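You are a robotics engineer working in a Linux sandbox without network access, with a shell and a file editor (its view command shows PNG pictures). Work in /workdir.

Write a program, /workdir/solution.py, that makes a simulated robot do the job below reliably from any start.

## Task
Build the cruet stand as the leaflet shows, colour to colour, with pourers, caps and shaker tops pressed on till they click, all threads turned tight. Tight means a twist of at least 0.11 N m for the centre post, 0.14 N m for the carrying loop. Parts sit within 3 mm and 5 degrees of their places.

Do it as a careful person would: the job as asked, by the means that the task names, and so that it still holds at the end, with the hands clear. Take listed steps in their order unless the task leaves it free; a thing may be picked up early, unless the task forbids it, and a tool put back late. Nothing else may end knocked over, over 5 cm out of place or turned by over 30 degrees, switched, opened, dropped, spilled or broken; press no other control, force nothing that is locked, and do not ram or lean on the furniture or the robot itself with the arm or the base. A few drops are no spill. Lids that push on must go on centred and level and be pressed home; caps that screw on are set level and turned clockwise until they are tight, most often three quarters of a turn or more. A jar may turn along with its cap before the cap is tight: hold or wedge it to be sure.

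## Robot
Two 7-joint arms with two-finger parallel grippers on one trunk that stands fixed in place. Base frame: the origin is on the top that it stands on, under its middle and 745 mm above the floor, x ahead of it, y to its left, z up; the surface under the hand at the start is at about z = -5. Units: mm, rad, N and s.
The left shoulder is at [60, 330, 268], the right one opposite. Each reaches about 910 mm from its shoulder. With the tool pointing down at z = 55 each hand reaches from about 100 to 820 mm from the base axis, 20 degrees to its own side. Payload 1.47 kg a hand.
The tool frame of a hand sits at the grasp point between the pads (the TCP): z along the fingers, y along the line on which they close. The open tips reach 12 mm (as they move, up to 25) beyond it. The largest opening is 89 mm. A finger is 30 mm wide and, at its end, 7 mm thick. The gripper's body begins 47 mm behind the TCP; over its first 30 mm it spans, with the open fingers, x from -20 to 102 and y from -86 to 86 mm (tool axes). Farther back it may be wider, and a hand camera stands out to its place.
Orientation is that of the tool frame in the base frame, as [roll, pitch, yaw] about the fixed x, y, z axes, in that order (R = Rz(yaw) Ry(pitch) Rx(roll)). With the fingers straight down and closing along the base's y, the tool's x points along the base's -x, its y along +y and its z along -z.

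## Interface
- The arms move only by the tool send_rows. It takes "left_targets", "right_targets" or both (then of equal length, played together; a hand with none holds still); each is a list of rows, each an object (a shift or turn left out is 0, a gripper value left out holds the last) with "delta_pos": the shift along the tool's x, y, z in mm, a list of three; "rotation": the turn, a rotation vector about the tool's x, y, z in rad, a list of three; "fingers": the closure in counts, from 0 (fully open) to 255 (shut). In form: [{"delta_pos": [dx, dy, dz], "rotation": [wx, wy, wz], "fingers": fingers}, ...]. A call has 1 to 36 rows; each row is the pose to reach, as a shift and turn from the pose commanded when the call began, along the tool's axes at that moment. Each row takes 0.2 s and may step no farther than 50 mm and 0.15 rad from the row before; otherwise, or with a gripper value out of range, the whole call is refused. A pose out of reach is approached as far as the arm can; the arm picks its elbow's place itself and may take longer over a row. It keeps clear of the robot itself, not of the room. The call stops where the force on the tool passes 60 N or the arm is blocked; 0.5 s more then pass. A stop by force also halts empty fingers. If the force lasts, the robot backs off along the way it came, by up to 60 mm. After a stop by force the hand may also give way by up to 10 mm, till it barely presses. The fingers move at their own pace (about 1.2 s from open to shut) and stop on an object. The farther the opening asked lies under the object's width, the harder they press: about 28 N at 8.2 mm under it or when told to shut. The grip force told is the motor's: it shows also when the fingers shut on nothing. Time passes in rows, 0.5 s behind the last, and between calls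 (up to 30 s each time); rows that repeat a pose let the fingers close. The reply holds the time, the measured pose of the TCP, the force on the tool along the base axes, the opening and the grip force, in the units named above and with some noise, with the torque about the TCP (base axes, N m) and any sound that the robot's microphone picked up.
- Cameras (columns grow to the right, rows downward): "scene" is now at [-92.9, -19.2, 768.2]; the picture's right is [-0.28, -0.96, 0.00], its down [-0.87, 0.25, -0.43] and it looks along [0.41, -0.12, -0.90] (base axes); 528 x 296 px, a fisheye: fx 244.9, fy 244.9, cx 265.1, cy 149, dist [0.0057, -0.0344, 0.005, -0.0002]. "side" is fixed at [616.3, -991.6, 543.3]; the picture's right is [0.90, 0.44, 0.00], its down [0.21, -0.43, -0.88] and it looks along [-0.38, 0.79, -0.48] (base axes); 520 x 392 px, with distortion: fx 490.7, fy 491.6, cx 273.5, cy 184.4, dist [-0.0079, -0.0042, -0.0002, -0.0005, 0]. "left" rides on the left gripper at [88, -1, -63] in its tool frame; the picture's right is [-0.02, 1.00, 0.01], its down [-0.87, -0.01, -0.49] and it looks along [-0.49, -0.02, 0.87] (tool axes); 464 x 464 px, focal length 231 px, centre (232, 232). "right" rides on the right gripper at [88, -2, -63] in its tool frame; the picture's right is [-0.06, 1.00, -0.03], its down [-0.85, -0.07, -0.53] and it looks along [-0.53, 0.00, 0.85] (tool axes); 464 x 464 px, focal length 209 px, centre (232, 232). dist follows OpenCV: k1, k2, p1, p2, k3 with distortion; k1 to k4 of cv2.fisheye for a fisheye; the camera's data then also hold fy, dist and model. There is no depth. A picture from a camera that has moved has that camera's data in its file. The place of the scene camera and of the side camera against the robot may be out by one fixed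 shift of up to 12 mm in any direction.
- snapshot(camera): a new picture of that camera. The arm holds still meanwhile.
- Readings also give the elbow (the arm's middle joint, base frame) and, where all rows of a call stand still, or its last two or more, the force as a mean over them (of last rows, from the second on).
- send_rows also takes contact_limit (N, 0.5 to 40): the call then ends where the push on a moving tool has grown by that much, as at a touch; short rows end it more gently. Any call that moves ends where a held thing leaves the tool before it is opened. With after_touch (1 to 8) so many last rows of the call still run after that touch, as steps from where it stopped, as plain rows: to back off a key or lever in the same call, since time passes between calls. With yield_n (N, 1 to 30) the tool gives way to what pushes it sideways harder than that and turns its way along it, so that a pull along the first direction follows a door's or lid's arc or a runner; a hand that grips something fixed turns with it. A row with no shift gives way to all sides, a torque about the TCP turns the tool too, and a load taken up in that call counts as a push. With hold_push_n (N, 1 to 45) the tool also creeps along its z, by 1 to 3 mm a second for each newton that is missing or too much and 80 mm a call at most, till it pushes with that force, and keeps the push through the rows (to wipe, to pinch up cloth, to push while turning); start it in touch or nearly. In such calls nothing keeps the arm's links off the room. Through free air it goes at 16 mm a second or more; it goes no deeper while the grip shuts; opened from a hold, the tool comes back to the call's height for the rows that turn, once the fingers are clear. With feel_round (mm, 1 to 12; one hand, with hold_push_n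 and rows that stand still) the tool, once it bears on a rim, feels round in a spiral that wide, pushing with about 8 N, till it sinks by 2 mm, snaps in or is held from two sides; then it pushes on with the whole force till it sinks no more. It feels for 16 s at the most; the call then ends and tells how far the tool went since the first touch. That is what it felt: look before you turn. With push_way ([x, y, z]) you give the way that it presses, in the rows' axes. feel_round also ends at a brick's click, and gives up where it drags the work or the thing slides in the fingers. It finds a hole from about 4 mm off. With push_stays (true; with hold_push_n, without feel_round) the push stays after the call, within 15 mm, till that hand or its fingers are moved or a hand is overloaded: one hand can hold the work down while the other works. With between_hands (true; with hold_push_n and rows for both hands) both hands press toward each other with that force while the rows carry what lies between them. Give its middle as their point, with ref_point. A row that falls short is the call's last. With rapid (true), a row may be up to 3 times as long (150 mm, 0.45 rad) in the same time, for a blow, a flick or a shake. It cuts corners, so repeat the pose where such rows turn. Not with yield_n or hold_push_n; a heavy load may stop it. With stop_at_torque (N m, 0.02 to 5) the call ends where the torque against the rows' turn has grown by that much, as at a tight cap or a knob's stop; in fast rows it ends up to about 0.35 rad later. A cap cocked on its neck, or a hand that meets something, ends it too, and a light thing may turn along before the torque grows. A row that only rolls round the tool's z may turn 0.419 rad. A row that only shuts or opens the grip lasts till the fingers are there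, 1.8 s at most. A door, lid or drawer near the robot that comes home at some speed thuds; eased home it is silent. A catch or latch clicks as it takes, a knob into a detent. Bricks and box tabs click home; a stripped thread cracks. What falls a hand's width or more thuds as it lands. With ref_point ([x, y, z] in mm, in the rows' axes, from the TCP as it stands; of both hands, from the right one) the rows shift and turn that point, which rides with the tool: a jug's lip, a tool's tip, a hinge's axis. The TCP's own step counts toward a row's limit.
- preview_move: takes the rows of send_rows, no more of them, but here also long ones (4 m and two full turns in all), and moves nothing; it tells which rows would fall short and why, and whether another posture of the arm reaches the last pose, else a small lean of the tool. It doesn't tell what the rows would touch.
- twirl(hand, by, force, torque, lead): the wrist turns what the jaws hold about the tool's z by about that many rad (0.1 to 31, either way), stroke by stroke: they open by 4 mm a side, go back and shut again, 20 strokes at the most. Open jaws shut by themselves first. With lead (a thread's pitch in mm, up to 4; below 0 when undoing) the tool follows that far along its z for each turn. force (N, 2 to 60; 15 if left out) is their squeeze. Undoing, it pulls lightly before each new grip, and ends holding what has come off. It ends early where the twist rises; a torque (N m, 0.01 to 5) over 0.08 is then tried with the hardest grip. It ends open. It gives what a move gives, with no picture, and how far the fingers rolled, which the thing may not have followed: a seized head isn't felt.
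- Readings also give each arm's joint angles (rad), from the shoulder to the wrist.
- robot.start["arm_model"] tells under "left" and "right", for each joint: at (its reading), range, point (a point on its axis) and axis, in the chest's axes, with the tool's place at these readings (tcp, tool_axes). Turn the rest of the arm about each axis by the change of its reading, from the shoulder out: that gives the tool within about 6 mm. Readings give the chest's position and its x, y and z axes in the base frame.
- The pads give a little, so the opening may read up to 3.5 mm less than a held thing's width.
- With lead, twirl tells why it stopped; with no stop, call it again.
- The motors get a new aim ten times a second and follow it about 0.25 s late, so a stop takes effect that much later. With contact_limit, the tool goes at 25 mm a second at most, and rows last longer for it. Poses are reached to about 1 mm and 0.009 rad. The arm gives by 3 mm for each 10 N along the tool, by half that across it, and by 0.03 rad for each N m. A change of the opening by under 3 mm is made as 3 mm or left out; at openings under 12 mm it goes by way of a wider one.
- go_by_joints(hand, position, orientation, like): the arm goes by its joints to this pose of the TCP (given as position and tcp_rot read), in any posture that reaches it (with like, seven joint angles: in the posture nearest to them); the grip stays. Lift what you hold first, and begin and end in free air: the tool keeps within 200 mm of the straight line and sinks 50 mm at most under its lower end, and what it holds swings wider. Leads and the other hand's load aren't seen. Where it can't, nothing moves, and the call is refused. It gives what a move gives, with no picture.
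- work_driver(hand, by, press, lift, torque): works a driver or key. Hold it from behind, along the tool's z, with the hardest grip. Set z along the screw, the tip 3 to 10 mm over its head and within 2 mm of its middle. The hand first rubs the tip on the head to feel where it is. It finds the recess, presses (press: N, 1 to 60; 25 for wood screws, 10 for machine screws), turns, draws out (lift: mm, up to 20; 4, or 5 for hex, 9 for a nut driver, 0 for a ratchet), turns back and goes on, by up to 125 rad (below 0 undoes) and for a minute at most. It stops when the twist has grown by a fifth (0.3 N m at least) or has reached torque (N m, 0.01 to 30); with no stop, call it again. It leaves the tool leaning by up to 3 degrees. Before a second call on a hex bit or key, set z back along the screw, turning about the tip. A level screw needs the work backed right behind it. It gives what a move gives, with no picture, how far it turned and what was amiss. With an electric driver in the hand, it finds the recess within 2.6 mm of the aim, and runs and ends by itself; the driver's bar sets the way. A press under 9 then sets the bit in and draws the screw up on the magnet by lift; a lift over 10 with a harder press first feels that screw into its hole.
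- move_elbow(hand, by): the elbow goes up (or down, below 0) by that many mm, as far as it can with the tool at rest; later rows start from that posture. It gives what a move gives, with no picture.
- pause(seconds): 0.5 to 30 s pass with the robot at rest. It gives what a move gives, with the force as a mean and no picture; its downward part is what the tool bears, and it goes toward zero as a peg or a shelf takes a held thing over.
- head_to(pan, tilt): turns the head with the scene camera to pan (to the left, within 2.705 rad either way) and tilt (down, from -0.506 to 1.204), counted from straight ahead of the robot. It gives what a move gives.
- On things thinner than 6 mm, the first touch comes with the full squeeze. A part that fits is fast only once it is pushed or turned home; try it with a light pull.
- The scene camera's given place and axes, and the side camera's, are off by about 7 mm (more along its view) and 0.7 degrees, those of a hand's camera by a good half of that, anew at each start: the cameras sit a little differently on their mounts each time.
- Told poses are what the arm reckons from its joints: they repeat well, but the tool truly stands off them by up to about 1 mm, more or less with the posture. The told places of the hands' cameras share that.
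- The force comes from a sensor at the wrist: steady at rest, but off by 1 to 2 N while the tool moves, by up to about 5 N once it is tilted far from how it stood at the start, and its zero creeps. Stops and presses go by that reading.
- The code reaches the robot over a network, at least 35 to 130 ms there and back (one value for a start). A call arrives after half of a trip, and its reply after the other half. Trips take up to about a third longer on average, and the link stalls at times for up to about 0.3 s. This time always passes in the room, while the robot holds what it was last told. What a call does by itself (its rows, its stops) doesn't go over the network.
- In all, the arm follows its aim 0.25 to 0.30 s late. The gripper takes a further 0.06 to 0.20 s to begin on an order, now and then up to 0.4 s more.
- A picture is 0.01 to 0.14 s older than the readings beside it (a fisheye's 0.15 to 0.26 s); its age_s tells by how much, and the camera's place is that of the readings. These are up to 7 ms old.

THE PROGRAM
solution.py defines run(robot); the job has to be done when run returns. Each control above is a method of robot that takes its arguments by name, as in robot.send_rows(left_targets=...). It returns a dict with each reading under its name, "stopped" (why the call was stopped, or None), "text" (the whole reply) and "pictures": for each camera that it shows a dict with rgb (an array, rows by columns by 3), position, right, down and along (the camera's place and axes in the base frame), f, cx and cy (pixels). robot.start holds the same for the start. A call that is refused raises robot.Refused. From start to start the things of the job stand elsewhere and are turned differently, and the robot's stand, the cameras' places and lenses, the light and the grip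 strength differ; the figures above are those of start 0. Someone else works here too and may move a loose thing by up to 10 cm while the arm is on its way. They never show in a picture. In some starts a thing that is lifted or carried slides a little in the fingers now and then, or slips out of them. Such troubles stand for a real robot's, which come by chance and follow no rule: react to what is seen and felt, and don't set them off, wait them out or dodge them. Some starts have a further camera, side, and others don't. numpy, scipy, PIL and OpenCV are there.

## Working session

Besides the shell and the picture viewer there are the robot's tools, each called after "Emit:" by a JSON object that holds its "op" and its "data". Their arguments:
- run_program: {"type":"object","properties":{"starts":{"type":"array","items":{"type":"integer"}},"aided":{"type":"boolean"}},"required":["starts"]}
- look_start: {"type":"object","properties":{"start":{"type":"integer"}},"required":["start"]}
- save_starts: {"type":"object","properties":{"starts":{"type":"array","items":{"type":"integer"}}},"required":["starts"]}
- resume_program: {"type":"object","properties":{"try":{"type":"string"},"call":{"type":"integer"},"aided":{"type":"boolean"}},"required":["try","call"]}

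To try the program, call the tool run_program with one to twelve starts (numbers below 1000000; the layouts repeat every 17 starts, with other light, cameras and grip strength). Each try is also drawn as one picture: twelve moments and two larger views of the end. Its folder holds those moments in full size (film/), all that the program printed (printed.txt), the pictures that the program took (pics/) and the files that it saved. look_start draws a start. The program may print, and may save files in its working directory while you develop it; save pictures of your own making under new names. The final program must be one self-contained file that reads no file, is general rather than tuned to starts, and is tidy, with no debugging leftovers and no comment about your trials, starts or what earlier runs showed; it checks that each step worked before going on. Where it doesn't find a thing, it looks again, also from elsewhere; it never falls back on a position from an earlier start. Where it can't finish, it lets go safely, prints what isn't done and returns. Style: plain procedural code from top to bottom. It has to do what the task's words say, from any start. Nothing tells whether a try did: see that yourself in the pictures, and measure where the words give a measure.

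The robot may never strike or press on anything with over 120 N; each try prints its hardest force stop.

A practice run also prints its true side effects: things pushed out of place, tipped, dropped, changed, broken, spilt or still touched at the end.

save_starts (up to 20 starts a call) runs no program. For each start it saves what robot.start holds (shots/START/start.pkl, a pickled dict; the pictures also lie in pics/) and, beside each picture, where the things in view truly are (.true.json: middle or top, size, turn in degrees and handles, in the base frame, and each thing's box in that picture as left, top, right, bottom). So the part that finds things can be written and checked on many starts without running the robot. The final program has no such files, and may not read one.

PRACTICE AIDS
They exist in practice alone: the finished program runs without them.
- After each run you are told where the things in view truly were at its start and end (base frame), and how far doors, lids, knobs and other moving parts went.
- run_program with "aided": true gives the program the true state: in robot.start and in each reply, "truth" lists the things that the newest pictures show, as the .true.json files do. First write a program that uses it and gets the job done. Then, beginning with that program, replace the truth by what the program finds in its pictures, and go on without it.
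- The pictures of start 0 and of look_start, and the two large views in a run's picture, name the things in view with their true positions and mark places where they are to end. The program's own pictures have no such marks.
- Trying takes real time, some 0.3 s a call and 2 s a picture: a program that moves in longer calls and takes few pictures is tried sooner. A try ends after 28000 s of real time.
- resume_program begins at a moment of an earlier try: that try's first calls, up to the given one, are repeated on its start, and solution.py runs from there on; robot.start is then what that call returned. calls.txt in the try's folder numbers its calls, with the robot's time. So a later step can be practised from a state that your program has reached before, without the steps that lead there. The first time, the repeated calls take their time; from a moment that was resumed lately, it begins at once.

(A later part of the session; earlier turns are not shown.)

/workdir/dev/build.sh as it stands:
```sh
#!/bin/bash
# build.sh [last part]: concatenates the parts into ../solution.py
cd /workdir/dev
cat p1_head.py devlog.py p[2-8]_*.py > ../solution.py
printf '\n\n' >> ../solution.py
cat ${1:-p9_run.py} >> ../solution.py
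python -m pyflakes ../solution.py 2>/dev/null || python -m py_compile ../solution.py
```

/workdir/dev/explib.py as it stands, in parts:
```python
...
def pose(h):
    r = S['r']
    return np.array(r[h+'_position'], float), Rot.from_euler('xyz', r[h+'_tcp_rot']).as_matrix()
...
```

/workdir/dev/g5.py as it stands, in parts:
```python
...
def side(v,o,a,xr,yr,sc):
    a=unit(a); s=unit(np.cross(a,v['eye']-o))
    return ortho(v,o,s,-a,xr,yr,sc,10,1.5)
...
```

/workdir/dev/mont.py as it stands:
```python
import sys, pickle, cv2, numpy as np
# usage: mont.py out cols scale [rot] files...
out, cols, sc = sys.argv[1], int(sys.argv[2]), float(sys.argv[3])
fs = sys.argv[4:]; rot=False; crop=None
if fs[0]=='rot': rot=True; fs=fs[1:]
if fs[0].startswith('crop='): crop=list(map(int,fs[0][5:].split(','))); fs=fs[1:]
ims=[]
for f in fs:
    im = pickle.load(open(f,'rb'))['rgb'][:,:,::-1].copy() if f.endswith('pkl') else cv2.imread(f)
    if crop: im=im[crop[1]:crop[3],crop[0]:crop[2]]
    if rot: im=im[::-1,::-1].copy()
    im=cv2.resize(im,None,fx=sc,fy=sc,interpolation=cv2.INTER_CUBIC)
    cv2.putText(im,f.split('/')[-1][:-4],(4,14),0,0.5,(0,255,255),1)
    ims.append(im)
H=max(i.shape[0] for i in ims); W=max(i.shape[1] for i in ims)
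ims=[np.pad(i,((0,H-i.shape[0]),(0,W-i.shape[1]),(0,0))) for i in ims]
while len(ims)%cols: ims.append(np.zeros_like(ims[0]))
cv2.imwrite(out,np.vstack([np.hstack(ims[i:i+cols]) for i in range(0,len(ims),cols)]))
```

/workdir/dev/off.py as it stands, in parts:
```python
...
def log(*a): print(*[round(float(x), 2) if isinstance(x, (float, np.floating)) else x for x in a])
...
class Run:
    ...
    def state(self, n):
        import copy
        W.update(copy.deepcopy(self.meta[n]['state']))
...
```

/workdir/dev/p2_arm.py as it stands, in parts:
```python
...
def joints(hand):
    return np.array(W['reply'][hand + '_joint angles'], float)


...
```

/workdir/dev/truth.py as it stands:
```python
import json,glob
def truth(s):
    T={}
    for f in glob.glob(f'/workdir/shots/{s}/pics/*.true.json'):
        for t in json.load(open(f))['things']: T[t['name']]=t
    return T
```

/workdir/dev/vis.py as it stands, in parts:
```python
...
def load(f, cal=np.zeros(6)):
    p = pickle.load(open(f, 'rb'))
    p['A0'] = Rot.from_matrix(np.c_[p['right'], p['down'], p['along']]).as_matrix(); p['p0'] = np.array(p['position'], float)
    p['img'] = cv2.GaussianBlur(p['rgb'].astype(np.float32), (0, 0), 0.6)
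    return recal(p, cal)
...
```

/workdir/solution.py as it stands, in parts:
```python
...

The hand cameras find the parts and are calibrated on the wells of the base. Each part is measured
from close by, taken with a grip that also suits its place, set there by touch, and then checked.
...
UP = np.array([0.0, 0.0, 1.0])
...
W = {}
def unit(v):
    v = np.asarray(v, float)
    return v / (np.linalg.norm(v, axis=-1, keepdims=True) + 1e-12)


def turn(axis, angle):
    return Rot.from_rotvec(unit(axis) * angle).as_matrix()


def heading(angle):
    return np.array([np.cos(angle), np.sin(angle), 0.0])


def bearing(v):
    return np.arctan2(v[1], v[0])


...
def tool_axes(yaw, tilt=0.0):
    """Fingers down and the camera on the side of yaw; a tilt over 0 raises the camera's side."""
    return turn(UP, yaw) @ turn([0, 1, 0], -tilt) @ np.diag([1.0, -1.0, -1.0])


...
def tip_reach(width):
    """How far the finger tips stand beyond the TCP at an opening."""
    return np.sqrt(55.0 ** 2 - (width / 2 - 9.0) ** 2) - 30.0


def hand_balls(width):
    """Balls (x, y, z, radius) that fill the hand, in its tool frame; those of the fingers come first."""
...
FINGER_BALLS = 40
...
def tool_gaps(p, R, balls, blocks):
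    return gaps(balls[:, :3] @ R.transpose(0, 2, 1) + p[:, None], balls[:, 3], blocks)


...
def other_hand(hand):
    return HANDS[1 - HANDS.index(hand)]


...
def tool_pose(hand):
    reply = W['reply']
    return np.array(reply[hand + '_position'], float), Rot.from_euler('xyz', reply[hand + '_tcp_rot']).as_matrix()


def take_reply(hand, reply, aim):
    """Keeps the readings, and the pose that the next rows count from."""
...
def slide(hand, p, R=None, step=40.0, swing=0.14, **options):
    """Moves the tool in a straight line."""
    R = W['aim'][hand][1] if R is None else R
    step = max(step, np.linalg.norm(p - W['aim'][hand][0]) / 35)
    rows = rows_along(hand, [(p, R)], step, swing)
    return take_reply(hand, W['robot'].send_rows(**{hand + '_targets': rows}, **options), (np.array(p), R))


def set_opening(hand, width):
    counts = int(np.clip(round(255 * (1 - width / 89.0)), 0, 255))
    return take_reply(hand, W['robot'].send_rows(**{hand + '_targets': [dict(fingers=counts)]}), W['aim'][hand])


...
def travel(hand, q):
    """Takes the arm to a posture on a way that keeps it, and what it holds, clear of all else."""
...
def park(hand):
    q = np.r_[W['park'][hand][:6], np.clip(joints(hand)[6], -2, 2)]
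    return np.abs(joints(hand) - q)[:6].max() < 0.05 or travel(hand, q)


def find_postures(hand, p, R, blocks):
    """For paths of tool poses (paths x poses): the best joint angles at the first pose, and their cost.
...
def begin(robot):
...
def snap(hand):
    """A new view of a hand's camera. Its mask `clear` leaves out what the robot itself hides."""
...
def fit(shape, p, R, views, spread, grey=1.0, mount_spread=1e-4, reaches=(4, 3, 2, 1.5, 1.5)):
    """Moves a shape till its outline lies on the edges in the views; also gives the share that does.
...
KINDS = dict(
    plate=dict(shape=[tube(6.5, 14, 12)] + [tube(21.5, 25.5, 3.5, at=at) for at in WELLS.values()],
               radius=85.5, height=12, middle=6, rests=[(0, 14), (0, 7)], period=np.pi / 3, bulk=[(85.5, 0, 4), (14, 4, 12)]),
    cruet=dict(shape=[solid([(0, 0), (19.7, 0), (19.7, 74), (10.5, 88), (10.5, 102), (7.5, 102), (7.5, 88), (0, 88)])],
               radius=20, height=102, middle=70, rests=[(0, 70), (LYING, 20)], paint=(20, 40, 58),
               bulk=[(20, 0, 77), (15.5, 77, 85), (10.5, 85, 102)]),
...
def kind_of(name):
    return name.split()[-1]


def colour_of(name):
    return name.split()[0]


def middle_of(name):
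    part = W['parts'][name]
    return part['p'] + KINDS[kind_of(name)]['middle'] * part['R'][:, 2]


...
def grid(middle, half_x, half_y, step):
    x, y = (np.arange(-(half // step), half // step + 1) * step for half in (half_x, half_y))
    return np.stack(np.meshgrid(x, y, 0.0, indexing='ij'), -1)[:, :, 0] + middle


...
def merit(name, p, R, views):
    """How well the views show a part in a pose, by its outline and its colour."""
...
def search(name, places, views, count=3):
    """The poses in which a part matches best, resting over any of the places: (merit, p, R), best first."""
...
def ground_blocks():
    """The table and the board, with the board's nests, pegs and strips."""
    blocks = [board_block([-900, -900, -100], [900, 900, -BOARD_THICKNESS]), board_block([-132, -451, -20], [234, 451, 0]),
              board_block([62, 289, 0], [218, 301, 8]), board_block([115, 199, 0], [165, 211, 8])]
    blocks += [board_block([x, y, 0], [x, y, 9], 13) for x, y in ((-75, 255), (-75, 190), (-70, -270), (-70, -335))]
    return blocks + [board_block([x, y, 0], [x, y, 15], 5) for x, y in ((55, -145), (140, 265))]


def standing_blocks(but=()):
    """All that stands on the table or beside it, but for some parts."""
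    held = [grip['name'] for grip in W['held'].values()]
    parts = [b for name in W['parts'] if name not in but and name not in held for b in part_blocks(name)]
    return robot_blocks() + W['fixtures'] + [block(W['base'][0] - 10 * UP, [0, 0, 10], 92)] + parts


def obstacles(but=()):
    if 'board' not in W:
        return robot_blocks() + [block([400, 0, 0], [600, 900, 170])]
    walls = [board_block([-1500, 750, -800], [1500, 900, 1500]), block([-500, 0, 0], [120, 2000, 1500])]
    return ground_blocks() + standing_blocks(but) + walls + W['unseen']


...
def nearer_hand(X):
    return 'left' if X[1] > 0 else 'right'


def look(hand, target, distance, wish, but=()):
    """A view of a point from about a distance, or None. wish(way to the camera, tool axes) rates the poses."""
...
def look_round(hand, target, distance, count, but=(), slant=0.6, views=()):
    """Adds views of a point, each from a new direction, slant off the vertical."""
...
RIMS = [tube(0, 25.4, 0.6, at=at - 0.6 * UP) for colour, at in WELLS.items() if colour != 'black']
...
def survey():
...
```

Emit:
{"op": "run_program", "data": {"starts": [10]}}

```text
start 10: the program ran to its end; ended at 81 s after 45 calls; force stops 0; side effects: none; picture: runs/009_start10/film.png
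truly, at the start (base frame, mm): ring plate middle [449.0, 75.0, 17.0], turned 111.0 degrees; wooden sleeve middle [508.0, -188.0, 48.0], turned -56.0 degrees; soy cruet middle [380.0, -565.0, 54.0], turned -11.0 degrees; vinegar cruet middle [564.0, -589.0, 54.0], turned 141.0 degrees; chilli cruet middle [321.0, 174.0, 54.0], turned -93.0 degrees; sesame cruet middle [669.0, -431.0, 15.0], turned -85.0 degrees; pepper shaker middle [461.0, -378.0, 42.0], turned 100.0 degrees; spice shaker middle [439.0, 239.0, 42.0], turned 138.0 degrees; centre post middle [384.0, -31.0, 74.0], turned 97.0 degrees; carrying loop middle [348.0, -375.0, 12.0], turned 39.0 degrees; black pourer middle [216.0, 5.0, 15.0], turned 156.0 degrees; black spout cap middle [208.0, 124.0, 12.0], turned -179.0 degrees; blue pourer middle [241.0, -453.0, 15.0], turned 80.0 degrees; blue spout cap middle [260.0, 93.0, 12.0], turned 129.0 degrees; red pourer middle [242.0, -605.0, 15.0], turned -35.0 degrees; red spout cap middle [312.0, -561.0, 12.0], turned 162.0 degrees
truly, at the end (base frame, mm): ring plate middle [449.0, 75.0, 17.0], turned 111.0 degrees; wooden sleeve middle [508.0, -188.0, 48.0], turned -56.0 degrees; soy cruet middle [380.0, -565.0, 54.0], turned -11.0 degrees; vinegar cruet middle [564.0, -589.0, 54.0], turned 141.0 degrees; chilli cruet middle [321.0, 174.0, 54.0], turned -93.0 degrees; sesame cruet middle [669.0, -431.0, 15.0], turned -85.0 degrees; pepper shaker middle [461.0, -378.0, 42.0], turned 100.0 degrees; spice shaker middle [439.0, 239.0, 42.0], turned 138.0 degrees; centre post middle [384.0, -31.0, 74.0], turned 97.0 degrees; carrying loop middle [348.0, -375.0, 12.0], turned 39.0 degrees; black pourer middle [216.0, 5.0, 15.0], turned 156.0 degrees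; black spout cap middle [208.0, 124.0, 12.0], turned -179.0 degrees; blue pourer middle [241.0, -453.0, 15.0], turned 80.0 degrees; blue spout cap middle [260.0, 93.0, 12.0], turned 129.0 degrees; red pourer middle [242.0, -605.0, 15.0], turned -35.0 degrees; red spout cap middle [312.0, -561.0, 12.0], turned 162.0 degrees
```

```bash
cd /workdir; grep -v "   \. \|snap" runs/009_start10/log.txt | cut -c1-200; grep -c snap runs/009_start10/log.txt; tail -1 runs/009_start10/log.txt; python dev/mont.py /tmp/m.png 7 0.5 rot $(ls runs/009_start10/pics/*_{left,right}.png | sort | tail -n +3)
```

```text
[3.9 3] base 3.21 [ 340. -192.   18.]
[33.7 24] calibrated [ 338.63 -194.96   19.78] 4.1 0.7 [-5.74 -3.04  3.43 -0.18  0.83  1.28] [-1.64 -2.8   2.01 -1.23  0.24 -0.71]
[55.1 40] calibrated [ 338.61 -194.95   19.86] [-5.72 -2.97  3.4  -0.15  0.82  1.29] [-1.48 -2.23  2.82 -0.74  0.05 -0.63]
[55.1 40] pale [-110.  -606.    -6.6] [  58.  -518.    -6.6]
[55.1 40] leaflet 12
[55.1 46] found plate 0.5 [447.02  76.    11.26] [0. 0. 1.] [np.float64(0.15), np.float64(0.14)]
[55.1 47] found green shaker 0.52 [ 462.09 -379.09    3.26] [0. 0. 1.] [np.float64(0.22), np.float64(0.21), np.float64(0.14), np.float64(0.12), np.float64(0.09)]
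[55.1 47] found orange shaker 0.56 [438.76 240.33   3.26] [0. 0. 1.] [np.float64(0.24), np.float64(0.23), np.float64(0.21), np.float64(0.11), np.float64(0.08)]
[55.1 48] found black cruet 0.38 [ 380.59 -563.89    3.26] [0. 0. 1.] [np.float64(0.27), np.float64(0.16), np.float64(0.09), np.float64(0.09), np.float64(0.08)]
[55.1 48] found blue cruet 0.69 [ 564.87 -589.28    3.26] [0. 0. 1.] [np.float64(0.22), np.float64(0.16), np.float64(0.08), np.float64(0.08), np.float64(0.08)]
[55.1 49] found red cruet 0.4 [320.57 175.71   3.26] [0. 0. 1.] [np.float64(0.08), np.float64(0.08), np.float64(0.08), np.float64(0.06), np.float64(0.06)]
[55.1 49] found yellow cruet 0.08 [ 627.43 -433.91   -4.74] [0. 0. 1.] [np.float64(0.08), np.float64(0.08), np.float64(0.06), np.float64(0.06), np.float64(0.05)]
[55.1 50] found green top 0.66 [330.1  -55.2    3.26] [0. 0. 1.] [np.float64(0.05), np.float64(0.03)]
[55.1 50] found orange top 0.73 [ 460.12 -498.54    3.26] [0. 0. 1.] [np.float64(0.19), np.float64(0.16)]
[55.1 51] found black cap 0.42 [197.49 129.3   12.76] [ 0.95 -0.32  0.  ] [np.float64(0.38), np.float64(0.3)]
[55.1 52] found blue cap 0.62 [257.17 101.81  12.76] [ 0.25 -0.97  0.  ] [np.float64(0.29), np.float64(0.05)]
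[55.1 53] found red cap 0.47 [ 320.38 -567.38   12.76] [-0.88  0.48  0.  ] [np.float64(0.31), np.float64(0.23)]
[55.1 53] found yellow cap 0.64 [ 202.32 -424.27    4.76] [-0.68  0.74  0.  ] [np.float64(0.34), np.float64(0.26)]
[55.1 54] found black pourer 0.45 [201.55  15.83  15.56] [ 0.79 -0.61  0.  ] [np.float64(0.17), np.float64(0.16)]
[55.1 55] found blue pourer 0.29 [ 227.48 -438.9    15.56] [ 0.55 -0.84  0.  ] [np.float64(0.05), np.float64(0.04)]
[55.1 56] found red pourer 0.33 [ 244.68 -623.75   15.56] [-0.08  1.    0.  ] [np.float64(0.1), np.float64(0.09)]
[55.1 57] found yellow pourer 0.42 [245.2  283.67   7.56] [1. 0. 0.] [np.float64(0.18), np.float64(0.12)]
[55.1 60] found loop 0.43 [ 326.74 -355.24   19.37] [ 0.69 -0.69 -0.24] [np.float64(0.25), np.float64(0.24)]
[55.1 61] found post 0.46 [384.46 -30.25   3.26] [0. 0. 1.] [np.float64(0.24), np.float64(0.18)]
[55.1 61] found sleeve 0.54 [ 508.18 -189.81    3.26] [0. 0. 1.] [np.float64(0.33), np.float64(0.23)]
21
[81.1 74]    . left [340.5 339.3 450.3] e [ 0.7  -0.49  0.3 ] F [-0.2  0.1 -0.1] T [-0.02 -0.03 -0.01] w 88.9 0.1
```

View /tmp/m.png

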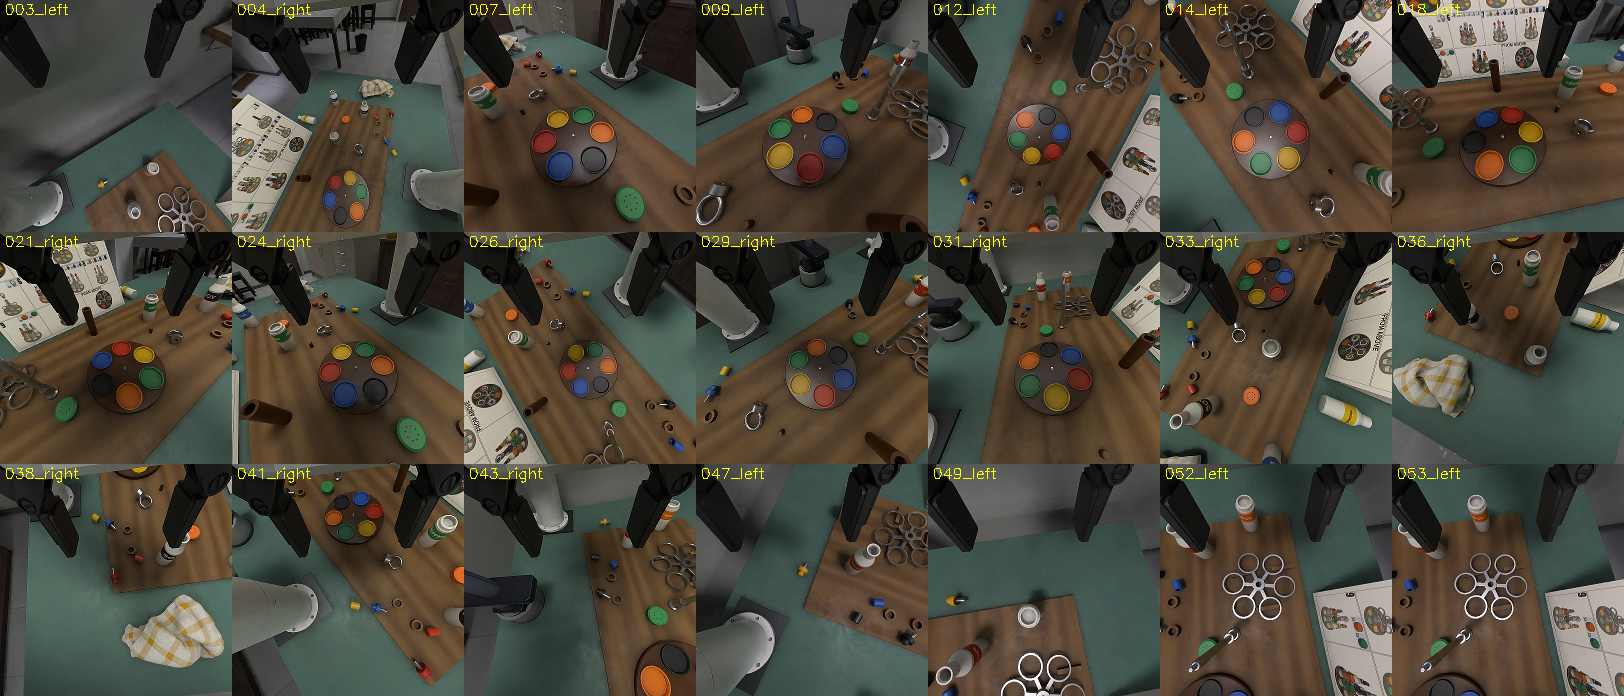

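```bash
cd /workdir/dev
cat > p7_grip.py <<'EOF'


# ---------------------------------------------------------------- planning a grip

# For each kind: the height at which it is taken, its width there, how far the tips go past that point,
# and the tool's leans against its axis (degrees; below 0 the camera's side is lowered) with their costs.
SMALL_LEANS = {0: 0, -20: 0, -35: 0.5, -45: 0, -60: 0.7, -75: 2.5, 60: 2, 75: 2.5, 90: 4}
BOTTLE_LEANS = {-20: 0, -30: 0.3, -45: 1, -60: 3, 60: 3, 75: 4}
GRIPS = dict(post=(106, 12, 20, {0: 0, -45: 5, -60: 6}), plate=(2, 29.2, 6.5, {0: 0, -10: 3}),
             sleeve=(72, 23, 14, {0: 0, -20: 0.7, 20: 0.7, -45: 3, -60: 4}),
             loop=(7, 25, 9, {-50: 0.3, -60: 0, -75: 1, -90: 3, 80: 2, 90: 3}),
             cruet=(64, 39.4, 13, BOTTLE_LEANS), shaker=(57, 40, 12, BOTTLE_LEANS),
             pourer=(17, 24.6, 8, SMALL_LEANS), cap=(16, 19, 7, SMALL_LEANS), top=(7, 42.6, 6, {-15: 0, -20: 0.5, -27: 2}))


def path_gaps(p, R, width, blocks):
    """The least free space of the fingers and of the rest of the hand on paths (paths x places) of the tool."""
    gap = tool_gaps(p.reshape(-1, 3), np.repeat(R, p.shape[1], 0), hand_balls(width), blocks).reshape(*p.shape[:2], -1).min(1)
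    return gap[:, :FINGER_BALLS].min(1), gap[:, FINGER_BALLS:].min(1)


def gap_cost(fingers, body):
    return np.where((fingers > 0.5) & (body > 3), 0.4 * np.maximum(6 - fingers, 0) + 0.2 * np.maximum(15 - body, 0), np.inf)


def reach_cost(hand, p, R, cost, most):
    """Adds the arm's cost to those of the cheapest paths; gives the postures at their starts, too."""
    q, total = np.zeros((len(p), 7)), np.full(len(p), np.inf)
    some = np.argsort(cost)[:min(most, np.isfinite(cost).sum())]
    if len(some):
        q[some], total[some] = find_postures(hand, p[some], np.repeat(R[some, None], p.shape[1], 1), obstacles())
    return q, total + cost


def ways_to_take(name):
    """Grips that are free to take a part as it rests: paths of the tool (approach, grip, lifted), axes, openings, costs."""
    kind, part = kind_of(name), W['parts'][name]
    height, width, depth, leans = GRIPS[kind]
    frame = part['R']
    if 'period' not in KINDS[kind]:
        frame = turn(UP, bearing(frame[:, 2])) @ turn([0, 1, 0], np.arccos(np.clip(frame[2, 2], -1, 1)))
    rows = []
    for lean, cost in leans.items():
        for spin in np.arange(0, 6.28, KINDS[kind].get('period', np.pi / 12)):
            R = frame @ tool_axes(spin, np.radians(lean))
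            # The plate is taken through two neighbouring rings; upright, the hand has the hub on its camera's side.
            point = height * UP + (52 if lean else -52) * (kind == 'plate') * heading(spin)
            on_pad = [14 * R[2, 0] * R[2, 2] * (kind in ('loop', 'pourer', 'cap', 'top')), 0, tip_reach(width) - depth]
            if R[2, 2] < -0.45 and abs(R[2, 1]) < 0.55:
                rows.append((part['p'] + frame @ point - R @ on_pad, R, cost + 6 * abs(R[2, 1]), lean))
    at, R, cost, lean = (np.array(column * 2) for column in zip(*rows))
    play = np.repeat([12.0, 7.0], len(rows))
    back = max(35, KINDS[kind]['height'] - height + depth + 14)
    p = at[:, None] + np.stack([-back * R[:, :, 2], -12 * R[:, :, 2], 0 * at, 0 * at + 40 * UP], 1)
    for half in (play == 12, play == 7):
        low = half.copy()
        for _ in range(9):
            low[low] = np.minimum(*(path_gaps(p[low, 2:3], R[low], width + extra, ground_blocks())[0] for extra in (0, play[half][0]))) < 1.5
            if not low.any():
                break
            p[low] += UP
        short = (p[half, 2, 2] - at[half, 2]) * -R[half, 2, 2] / depth
        fingers, body = path_gaps(p[half], R[half], width + play[half][0], standing_blocks([name]))
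        body = np.minimum(body, path_gaps(p[half], R[half], width + play[half][0], obstacles([name]))[1])
        cost[half] += gap_cost(fingers, body) + np.where(low[half] | (short > 0.65), np.inf, 6 * short ** 2)
    return p, R, width + play, cost + 1.5 * (play == 7), lean


def ways_to_put(hand, grip, goals, rise):
    """For goals (p, R) of a gripped part: the tool's axes, the postures rise above them, and the costs."""
    R = np.array([goal_R @ grip['R'].T for _, goal_R in goals])
    at = np.array([goal_p for goal_p, _ in goals]) - R @ grip['p']
    p = np.stack([at + rise * UP, at, at - 35 * R[:, :, 2]], 1)
    width = GRIPS[kind_of(grip['name'])][1] + 8
    fingers, body = path_gaps(p, R, width, standing_blocks([grip['name']]))
    fingers_low, body_low = path_gaps(p, R, width, obstacles([grip['name']]))
    return (R, *reach_cost(hand, p, R, gap_cost(np.where(fingers_low > -1, fingers, 0), body_low), 24))


def plan_grip(name, hands, goals, rise):
    """The cheapest way to take a part such that the same hand can set it to one of the goals, or None."""
    part, best = W['parts'][name], None
    p, R, width, cost, lean = ways_to_take(name)
    for hand in hands:
        q, total = reach_cost(hand, p, R, cost + 1.0 * (hand != hands[0]), 48)
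        for k in sorted((np.argmin(np.where(lean == value, total, np.inf)) for value in set(lean[np.isfinite(total)])), key=total.item):
            if best is None or total[k] < best['cost']:
                grip = dict(name=name, p=(part['p'] - p[k, 2]) @ R[k], R=R[k].T @ part['R'])
                whole = total[k] + ways_to_put(hand, grip, goals, rise)[2].min()
                if whole < (best['cost'] if best else np.inf):
                    best = dict(hand=hand, path=p[k], R=R[k], q=q[k], width=width[k], cost=whole)
                    log('grip', name, hand, lean[k], cost[k], total[k], whole, q[k])  # DEV
    return best


def upright_goals(p, period=np.pi / 12, R=np.eye(3)):
    return [(p, R @ turn(UP, yaw)) for yaw in np.arange(0, 6.28, period)]


# ---------------------------------------------------------------- measuring and taking

def fit_part(name, p, R, views):
    """Refines a part's pose. One that stands on a flat foot is kept upright."""
    kind = kind_of(name)
    tilt = 0.004 if abs(R[2, 2]) > 0.99 and kind not in ('plate', 'pourer') else 0.2
    grey = 0.3 if kind in ('cap', 'pourer', 'top') and colour_of(name) != 'black' else 1.0
    return fit(KINDS[kind]['shape'], p, R, views, [8, 8, 0.6 + 20 * tilt, tilt, tilt, 0.3], grey)


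def measure(hand, name):
    """Looks at a part from close by and corrects its pose. False if it isn't where it was."""
    kind, middle, axis = kind_of(name), middle_of(name), W['parts'][name]['R'][:, 2]
    distance = dict(plate=230, post=230, cruet=180, shaker=170, sleeve=160).get(kind, 150)
    if kind == 'cap' and abs(axis[2]) < 0.7:
        views = [look(hand, middle, distance, lambda way, R: 15 * (1 - way @ unit(end * axis + UP)), [name]) for end in (1, -1)]
        views = [view for view in views if view]
    else:
        views = []
    views = look_round(hand, middle, distance, 2 + (kind == 'post') - len(views), [name], views=views)
    score, p, R = search(name, grid(middle, 14, 14, 1.5).reshape(-1, 3), views, 1)[0]
    p, R, share = fit_part(name, p, R, views)
    log('measured', name, score, merit(name, p, R, views), share, p, R[:, 2], p + KINDS[kind]['middle'] * R[:, 2] - middle, [v['n'] for v in views])  # DEV
    W['parts'][name] = dict(p=p, R=R)
    return True


def take(name, goals, rise):
    """Picks a part up so that it can be set to one of the goals. Gives the hand that holds it, or None."""
    first = nearer_hand(middle_of(name))
    plan = plan_grip(name, (first, other_hand(first)), goals, rise)
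    hand = plan['hand'] if plan else first
    set_opening(hand, 89)
    if not measure(hand, name):
        return None
    plan = plan_grip(name, (hand, other_hand(hand)), goals, rise)
    if not plan:
        return None
    hand, part = plan['hand'], W['parts'][name]
    set_opening(hand, plan['width'])
    if not (park(other_hand(hand)) and travel(hand, plan['q'])):
        return None
    snap(hand)
    slide(hand, plan['path'][2], plan['R'], contact_limit=5)
    set_opening(hand, 0)
    p, R = tool_pose(hand)
    W['held'][hand] = dict(name=name, p=(part['p'] - p) @ R, R=R.T @ part['R'])
    centre_grip(hand)
    snap(hand)
    slide(hand, plan['path'][3], step=20)
    return hand


def centre_grip(hand):
    """The pads put a held part's axis midway between them."""
    grip = W['held'][hand]
    log('held', grip['p'], grip['R'][:, 2])  # DEV
    axis = grip['R'][:, 2]
    grip['R'] = Rot.from_rotvec(np.cross(axis, unit(axis * [1, 0, 1]))).as_matrix() @ grip['R']
    grip['p'] = grip['p'] * [1, 0, 1]


def held_pose(hand):
    p, R = tool_pose(hand)
    return p + R @ W['held'][hand]['p'], R @ W['held'][hand]['R']


def bring(hand, goals, rise):
    """Carries the held part to rise above the best of the goals. Gives that goal, or None."""
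    _, q, cost = ways_to_put(hand, W['held'][hand], goals, rise)
    for k in np.argsort(cost)[:4]:
        if np.isfinite(cost[k]) and travel(hand, q[k]):
            return goals[k]
    return None


def move_held(hand, p, R, **options):
    """Moves the held part in a straight line to a pose."""
    grip = W['held'][hand]
    axes = R @ grip['R'].T
    return slide(hand, p - axes @ grip['p'], axes, **options)
EOF
cat > devres.py <<'EOF'
def resume(robot, d, n):
    f = open(f'/workdir/runs/{d}/views.pkl', 'rb')
    for i in range(n): m = _pickle.load(f)
    class R0: start = _pickle.load(open('/workdir/shots/%s/start.pkl' % d.split('start')[1].split('_')[0], 'rb'))
    begin(R0); W.update(m['state']); W['robot'] = robot
    if 'left_position' in robot.start: W['reply'] = robot.start
def inhand(hand, extra=()):
    name = W['held'][hand]['name']; v = snap(hand); p, R = held_pose(hand); tp, tR = tool_pose(hand)
    for vs in [[v]] + ([[v] + list(extra)] if extra else []):
        p1, R1, sh = fit(KINDS[kind_of(name)]['shape'], p, R, vs, [2, 2, 2, .05, .05, .05])
        log('inhand', name, (p1 - p) @ tR, np.degrees(np.cross(R[:, 2], R1[:, 2]) @ tR), sh)
def hz(hand): return held_pose(hand)[0] - W['base'][0]
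def still(hand, n, **o): return take_reply(hand, W['robot'].send_rows(**{hand + '_targets': [dict(delta_pos=[0, 0, 0])] * n}, **o), None)
def release(hand, p, R, back=60):
    name = W['held'].pop(hand)['name']; W['parts'][name] = dict(p=p, R=R)
    set_opening(hand, GRIPS[kind_of(name)][1] + 9)
    tp, tR = W['aim'][hand]; slide(hand, tp - back * tR[:, 2], step=20)
EOF
cat > e7.py <<'EOF'
exec(open('/workdir/dev/devres.py').read())
def run(robot):
    begin(robot)
    for k in ('post','sleeve','shaker','loop','plate','cruet'): KINDS[k]['rests']=KINDS[k]['rests'][:1]
    survey()
    snap('left')
    B = W['base'][0]
    goals = upright_goals(B)
    hand = take('post', goals, 30)
    p, R = bring(hand, goals, 30)
    inhand(hand)
    move_held(hand, p - 3 * UP, R, step=2, contact_limit=5); log('touch', hz(hand))
    snap(hand)
    r = robot.twirl(hand=hand, by=12, force=25, torque=0.2, lead=1); take_reply(hand, r, None); log('twirled', hz(hand))
    snap(hand)
    release(hand, p, R, 70)
    set_opening(hand, 89)
    vs = look_round(hand, B + 30 * UP, 200, 2, ['post'], 0.9)
    log('post', fit(KINDS['post']['shape'], p, R, vs, [5, 5, 5, .1, .1, .1])[0] - B, 'base', fit(RIMS, *W['base'], vs, [5, 5, 5, 1e-4, 1e-4, .3], 0.1))
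EOF
./build.sh e7.py
```

```text
(no output)
```

Emit:
{"op": "run_program", "data": {"starts": [0]}}

```text
start 0: the program ran to its end; ended at 151 s after 73 calls; force stops 0; side effects: none; picture: runs/010_start0/film.png
truly, at the start (base frame, mm): ring plate middle [413.0, 128.0, 17.0], turned -36.0 degrees; wooden sleeve middle [365.0, -325.0, 48.0], turned 89.0 degrees; soy cruet middle [495.0, -334.0, 54.0], turned -63.0 degrees; vinegar cruet middle [370.0, -596.0, 54.0], turned -5.0 degrees; chilli cruet middle [286.0, 279.0, 54.0], turned -12.0 degrees; sesame cruet middle [419.0, -445.0, 54.0], turned -16.0 degrees; pepper shaker middle [294.0, 144.0, 42.0], turned 29.0 degrees; spice shaker middle [519.0, -486.0, 42.0], turned 120.0 degrees; centre post middle [318.0, -8.0, 75.0], turned -154.0 degrees; carrying loop middle [470.0, -197.0, 12.0], turned -103.0 degrees; black pourer middle [236.0, -595.0, 16.0], turned -125.0 degrees; black spout cap middle [101.0, 128.0, 5.0], turned -81.0 degrees; blue pourer middle [240.0, 105.0, 16.0], turned 180.0 degrees; blue spout cap middle [144.0, -606.0, 4.0], turned 154.0 degrees; red pourer middle [271.0, -379.0, 16.0], turned 69.0 degrees; red spout cap middle [147.0, 275.0, 13.0], turned 70.0 degrees
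truly, at the end (base frame, mm): ring plate middle [413.0, 128.0, 17.0], turned -36.0 degrees; wooden sleeve middle [365.0, -325.0, 48.0], turned 89.0 degrees; soy cruet middle [495.0, -334.0, 54.0], turned -63.0 degrees; vinegar cruet middle [370.0, -596.0, 54.0], turned -5.0 degrees; chilli cruet middle [286.0, 279.0, 54.0], turned -12.0 degrees; sesame cruet middle [419.0, -445.0, 54.0], turned -16.0 degrees; pepper shaker middle [294.0, 144.0, 42.0], turned 29.0 degrees; spice shaker middle [519.0, -486.0, 42.0], turned 120.0 degrees; centre post middle [286.0, -157.0, 88.0], turned -165.0 degrees; carrying loop middle [470.0, -197.0, 12.0], turned -103.0 degrees; black pourer middle [236.0, -595.0, 16.0], turned -125.0 degrees; black spout cap middle [101.0, 128.0, 5.0], turned -81.0 degrees; blue pourer middle [240.0, 105.0, 16.0], turned 180.0 degrees; blue spout cap middle [144.0, -606.0, 4.0], turned 154.0 degrees; red pourer middle [271.0, -379.0, 16.0], turned 69.0 degrees; red spout cap middle [147.0, 275.0, 13.0], turned 70.0 degrees
solution.py:861: RuntimeWarning: invalid value encountered in arccos
  view = look(hand, target, distance, lambda way, R: 8 * (np.arccos(way[:, 2]) - slant) ** 2
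```

```bash
cd /workdir; grep "calibrated" runs/010_start0/log.txt; grep found runs/010_start0/log.txt | sed 's/np.float64//g' | awk '{$1="";$2="";$3="";print}' | cut -c1-60 | paste - - ; sed -n '/snap 21/,$p' runs/010_start0/log.txt | cut -c1-420
```

```text
[31.0 26] calibrated [ 285.68 -157.38   19.85] 3.51 0.68 [-2.43  1.57  2.71  1.62 -1.   -0.99] [-1.46  2.53  1.71  1.26  0.58  0.09]
[48.5 42] calibrated [ 285.67 -157.38   19.91] [-2.32  1.6   2.6   1.6  -1.09 -0.97] [-1.28  2.57  1.44  1.2   0.41  0.22]
   plate 0.57 [413.61 127.42 11.31] [0. 0. 1.] [(0.17), (0.1	   green shaker 0.51 [293.34 144.64 3.31] [0. 0. 1.] [(0.25)
   orange shaker 0.63 [ 517.62 -486.9 3.31] [0. 0. 1.] [(0.1	   black cruet 0.59 [ 494.29 -334.04 3.31] [0. 0. 1.] [(0.18
   blue cruet 0.44 [ 370.07 -597.57 3.31] [0. 0. 1.] [(0.18)	   red cruet 0.45 [285.05 280.89 3.31] [0. 0. 1.] [(0.18), (
   yellow cruet 0.45 [ 416.82 -443.94 3.31] [0. 0. 1.] [(0.0	   green top 0.67 [278.33 45.55 3.31] [0. 0. 1.] [(0.15), (0
   orange top 0.72 [ 334.34 -413.9 3.31] [0. 0. 1.] [(0.38),	   black cap 0.18 [ 378.18 -627.71 4.81] [-0.88 0.48 0. ] [(
   blue cap 0.24 [221.92 106.12 12.81] [ 0.95 -0.32 0. ] [(0	   red cap 0.5 [138.8 266.25 12.81] [0.55 0.84 0. ] [(0.39),
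   yellow cap 0.59 [ 193.12 -323.81 12.81] [0.79 0.61 0. ] [	   black pourer 0.35 [ 229.71 -613.41 15.61] [0.25 0.97 0. ]
   blue pourer 0.08 [155.96 275.54 7.61] [-0.08 1. 0. ] [(0.	   red pourer 0.46 [ 278.43 -361.85 15.61] [-0.4 -0.92 0. ] 
   yellow pourer 0.35 [223.2 -1.37 15.61] [0.79 0.61 0. ] [(	   loop 0.55 [ 498.68 -201.22 19.42] [-0.95 0.19 -0.24] [(0.
   post 0.44 [316.67 -8.22 3.31] [0. 0. 1.] [(0.25), (0.19)]	   sleeve 0.71 [ 363.96 -324.43 3.31] [0. 0. 1.] [(0.29), (0
[48.5 79]    snap 21 left
[48.5 79] grip post right 0 0.0 0.4 0.83 [ 0.77 -0.14  0.13  2.32  0.02  0.96  1.14]
[74.5 80]    . right [ 340.  -339.7  450.1] e [-0.01  0.12  0.1 ] F [ 0.1  0.  -0.5] T [0.   0.03 0.  ] w 88.7 0.0
[76.9 81]    . left [340.7 339.3 450.3] e [ 0.62 -0.7   0.3 ] F [0.1 0.  0. ] T [0.01 0.02 0.  ] w 88.7 0.1
[78.7 82]    . right [328.1 -15.  185.8] e [-0.55  0.14 -0.21] F [ 0.1  0.2 -0.1] T [0.   0.03 0.01] w 88.7 0.1
[78.7 83]    snap 22 right
[81.5 85]    . right [317.   35.9 179.7] e [ 0.33  0.22 -0.52] F [ 0.3  0.2 -0.1] T [-0.02  0.05 -0.01] w 88.7 0.1
[81.5 85]    snap 23 right
[83.9 87]    . right [273.3  -8.6 180.2] e [ 0.53 -0.38 -0.02] F [-0.1 -0.2 -0.6] T [ 0.03 -0.03  0.01] w 88.7 0.0
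[83.9 87]    snap 24 right
[83.9 87] measured post 0.5 0.51 0.44 [318.23  -7.93   3.54] [-0. -0.  1.] [1.52 0.23 0.23] [22, 23, 24]
[83.9 88] grip post right 0 0.01 0.3 0.6 [ 0.83 -0.14  0.07  2.32  0.01  0.96 -1.44]
[86.2 89]    . right [273.3  -8.5 180.1] e [ 0.53 -0.28 -0.12] F [-0.1 -0.3 -0.5] T [ 0.05 -0.02  0.01] w 23.6 0.0
[87.4 90]    . right [273.1  -8.9 249.9] e [-0.09 -0.35 -0.32] F [-0.2  0.1 -0.3] T [-0.01 -0.04  0.  ] w 23.6 0.0
[88.7 90]    . right [318.2  -8.5 185.1] e [ 0.19 -0.22 -0.36] F [ 0.  -0.1 -0.5] T [ 0.02  0.01 -0.01] w 23.6 0.0
[88.7 91]    snap 25 right
[92.2 93]    . right [318.3  -8.5 114.6] e [ 0.2  -0.36  0.14] F [-0.2  0.1 -0.1] T [-0.01 -0.03  0.01] w 23.6 0.0
[93.4 94]    . right [318.3  -8.5 114.4] e [ 0.2  -0.36 -0.06] F [-0.3  0.1  0. ] T [-0.03 -0.04  0.  ] w 12.1 27.9
[93.4 94] held [  1.02   0.16 110.86] [-0.01 -0.   -1.  ]
[93.4 95]    snap 26 right
[94.5 96]    . right [318.2  -8.7 154.5] e [ 0.1  -0.56  0.04] F [-0.5  0.3 -1.3] T [-0.04 -0.07  0.  ] w 12.1 27.8
[96.8 98]    . right [ 286.3 -157.3  160. ] e [ 0.64  0.48 -0.77] F [ 0.1  0.6 -1.3] T [-0.08  0.02  0.  ] w 12.1 27.8
[96.8 98]    snap 27 right
[96.8 98] inhand post [-1.99  1.15  1.56] [-1.26 -1.2   0.01] 0.43
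[101.1 103]    . right [ 285.7 -157.4  129.4] e [0.04 0.38 1.63] F [ 0.3 -0.5  0.5] T [-0.02  0.1   0.  ] w 12.1 27.6 stopped in row 17 (right hand): the force on the tool changed by as much as was asked; the commanded pose now lies on the row's line, as far along as the tool got
[101.1 103] touch [-0.14  0.45 -1.37]
[101.1 103]    snap 28 right
[142.3 149]    . right [ 286.  -156.8  127.5] e None F [ 0.2 -0.2 -0.1] T [ 0.04  0.03 -0.01] w 18.7 0.1 fingers rolled: 12.008 strokes: 5
[142.3 149] twirled [ 0.47 -1.94 -3.24]
[142.3 149]    snap 29 right
[143.9 150]    . right [ 286.  -156.8  127.4] e [ 0.   0.  -0.1] F [ 0.  -0.2  0.1] T [ 0.04  0.   -0.01] w 21.6 0.1
[145.3 151]    . right [ 286.3 -156.3  198.2] e [ 0.06 -0.54  0.71] F [ 0.6  0.  -0.1] T [0.02 0.09 0.  ] w 22.0 0.1
[147.1 152]    . right [ 286.4 -156.3  198. ] e [ 0.16 -0.54  0.51] F [ 0.4  0.1 -0.2] T [0.01 0.07 0.  ] w 88.4 0.0
[148.6 153]    . right [ 310.1 -199.1  165.9] e [ 0.07  0.47 -0.62] F [0.4 0.2 0.2] T [-0.03  0.03  0.04] w 88.4 0.1
[148.6 154]    snap 30 right
[151.2 156]    . right [ 327.9 -133.4  166.2] e [ 0.04 -0.37 -0.32] F [0.2 0.5 0. ] T [-0.06  0.03  0.03] w 88.4 0.0
[151.2 156]    snap 31 right
[151.2 156] post [ 0.26  0.38 -3.27] base (array([ 285.66, -157.19,   20.33]), array([[ 1.  , -0.06, -0.  ],
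       [ 0.06,  1.  ,  0.  ],
       [ 0.  , -0.  ,  1.  ]]), np.float64(0.6449413342750362))
```

```bash
cd /workdir; tail -14 runs/010_start0/calls.txt | cut -c1-150; ls runs/010_start0; cd dev; sed -i 's/np.arccos(way\[:, 2\])/np.arccos(way[:, 2].clip(0, 1))/' p6_survey.py
cat >> devres.py <<'EOF'
def roll(hand, angle, step, lead=1.0, **o):
    n = int(np.ceil(abs(angle) / step)); rows = [dict(rotation=[0, 0, angle * (i + 1) / n], delta_pos=[0, 0, lead * angle * (i + 1) / n / 6.283]) for i in range(n)]
    q0 = joints(hand)[6]; r = take_reply(hand, W['robot'].send_rows(**{hand + '_targets': rows}, **o), None); log('rolled', joints(hand)[6] - q0, 'J7', joints(hand)[6]); return r
EOF
cat > e7.py <<'EOF'
exec(open('/workdir/dev/devres.py').read())
def run(robot):
    resume(robot, '010_start0', 29); hand='right'
    log(list(robot.start.keys()), joints(hand))
    p0, R0 = tool_pose(hand)
    for stroke in range(4):
        roll(hand, -2.8 - joints(hand)[6], 0.41, 0)
        set_opening(hand, 0)
        for k in range(4):
            r = roll(hand, 1.4, 0.2, 0, stop_at_torque=0.15)
            if r['stopped']: break
        if r['stopped']: break
        set_opening(hand, 22)
    take_reply(hand, robot.pause(seconds=1), None)
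    roll(hand, 0.3, 0.05, 0)
    take_reply(hand, robot.pause(seconds=1), None)
    roll(hand, 0.3, 0.05, 0)
    set_opening(hand, 22)
    take_reply(hand, robot.pause(seconds=1), None)
    snap(hand)
    r = robot.twirl(hand=hand, by=2, force=25, torque=0.2, lead=1); take_reply(hand, r, None); log(r['text'])
    B = W['base'][0]; p, R = B - 4*UP, np.eye(3)
    release(hand, p, R, 70)
    set_opening(hand, 89)
    vs = look_round(hand, B + 30 * UP, 200, 2, ['post'], 0.9)
    log('post', fit(KINDS['post']['shape'], p, R, vs, [5, 5, 5, .1, .1, .1])[0] - B, 'base', fit(RIMS, *W['base'], vs, [5, 5, 5, 1e-4, 1e-4, .3], 0.1))
EOF
./build.sh e7.py
```

```text
60 94.5 s send_rows
61 96.8 s go_by_joints
62 96.8 s snapshot
63 101.1 s send_rows
64 101.2 s snapshot
65 142.3 s twirl
66 142.4 s snapshot
67 143.9 s send_rows
68 145.3 s send_rows
69 147.1 s send_rows
70 148.6 s go_by_joints
71 148.6 s snapshot
72 151.2 s go_by_joints
73 151.3 s snapshot
calls.txt
film
film.png
log.txt
pics
printed.txt
solution.py
views.pkl
```

Emit:
{"op": "resume_program", "data": {"try": "010_start0", "call": 65}}

```text
start 0: the program ran to its end; ended at 193 s after 28 calls; force stops 0; side effects: none; picture: runs/011_start0/film.png
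truly, at the start (base frame, mm): ring plate middle [413.0, 128.0, 17.0], turned -36.0 degrees; wooden sleeve middle [365.0, -325.0, 48.0], turned 89.0 degrees; soy cruet middle [495.0, -334.0, 54.0], turned -63.0 degrees; vinegar cruet middle [370.0, -596.0, 54.0], turned -5.0 degrees; chilli cruet middle [286.0, 279.0, 54.0], turned -12.0 degrees; sesame cruet middle [419.0, -445.0, 54.0], turned -16.0 degrees; pepper shaker middle [294.0, 144.0, 42.0], turned 29.0 degrees; spice shaker middle [519.0, -486.0, 42.0], turned 120.0 degrees; centre post middle [318.0, -8.0, 75.0], turned -154.0 degrees; carrying loop middle [470.0, -197.0, 12.0], turned -103.0 degrees; black pourer middle [236.0, -595.0, 16.0], turned -125.0 degrees; black spout cap middle [101.0, 128.0, 5.0], turned -81.0 degrees; blue pourer middle [240.0, 105.0, 16.0], turned 180.0 degrees; blue spout cap middle [144.0, -606.0, 4.0], turned 154.0 degrees; red pourer middle [271.0, -379.0, 16.0], turned 69.0 degrees; red spout cap middle [147.0, 275.0, 13.0], turned 70.0 degrees
truly, at the end (base frame, mm): ring plate middle [413.0, 128.0, 17.0], turned -36.0 degrees; wooden sleeve middle [365.0, -325.0, 48.0], turned 89.0 degrees; soy cruet middle [495.0, -334.0, 54.0], turned -63.0 degrees; vinegar cruet middle [370.0, -596.0, 54.0], turned -5.0 degrees; chilli cruet middle [286.0, 279.0, 54.0], turned -12.0 degrees; sesame cruet middle [419.0, -445.0, 54.0], turned -16.0 degrees; pepper shaker middle [294.0, 144.0, 42.0], turned 29.0 degrees; spice shaker middle [519.0, -486.0, 42.0], turned 120.0 degrees; centre post middle [306.0, -139.0, 87.0], turned 139.0 degrees; carrying loop middle [470.0, -197.0, 12.0], turned -103.0 degrees; black pourer middle [236.0, -595.0, 16.0], turned -125.0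 degrees; black spout cap middle [101.0, 128.0, 5.0], turned -81.0 degrees; blue pourer middle [240.0, 105.0, 16.0], turned 180.0 degrees; blue spout cap middle [144.0, -606.0, 4.0], turned 154.0 degrees; red pourer middle [271.0, -379.0, 16.0], turned 69.0 degrees; red spout cap middle [147.0, 275.0, 13.0], turned 70.0 degrees
```

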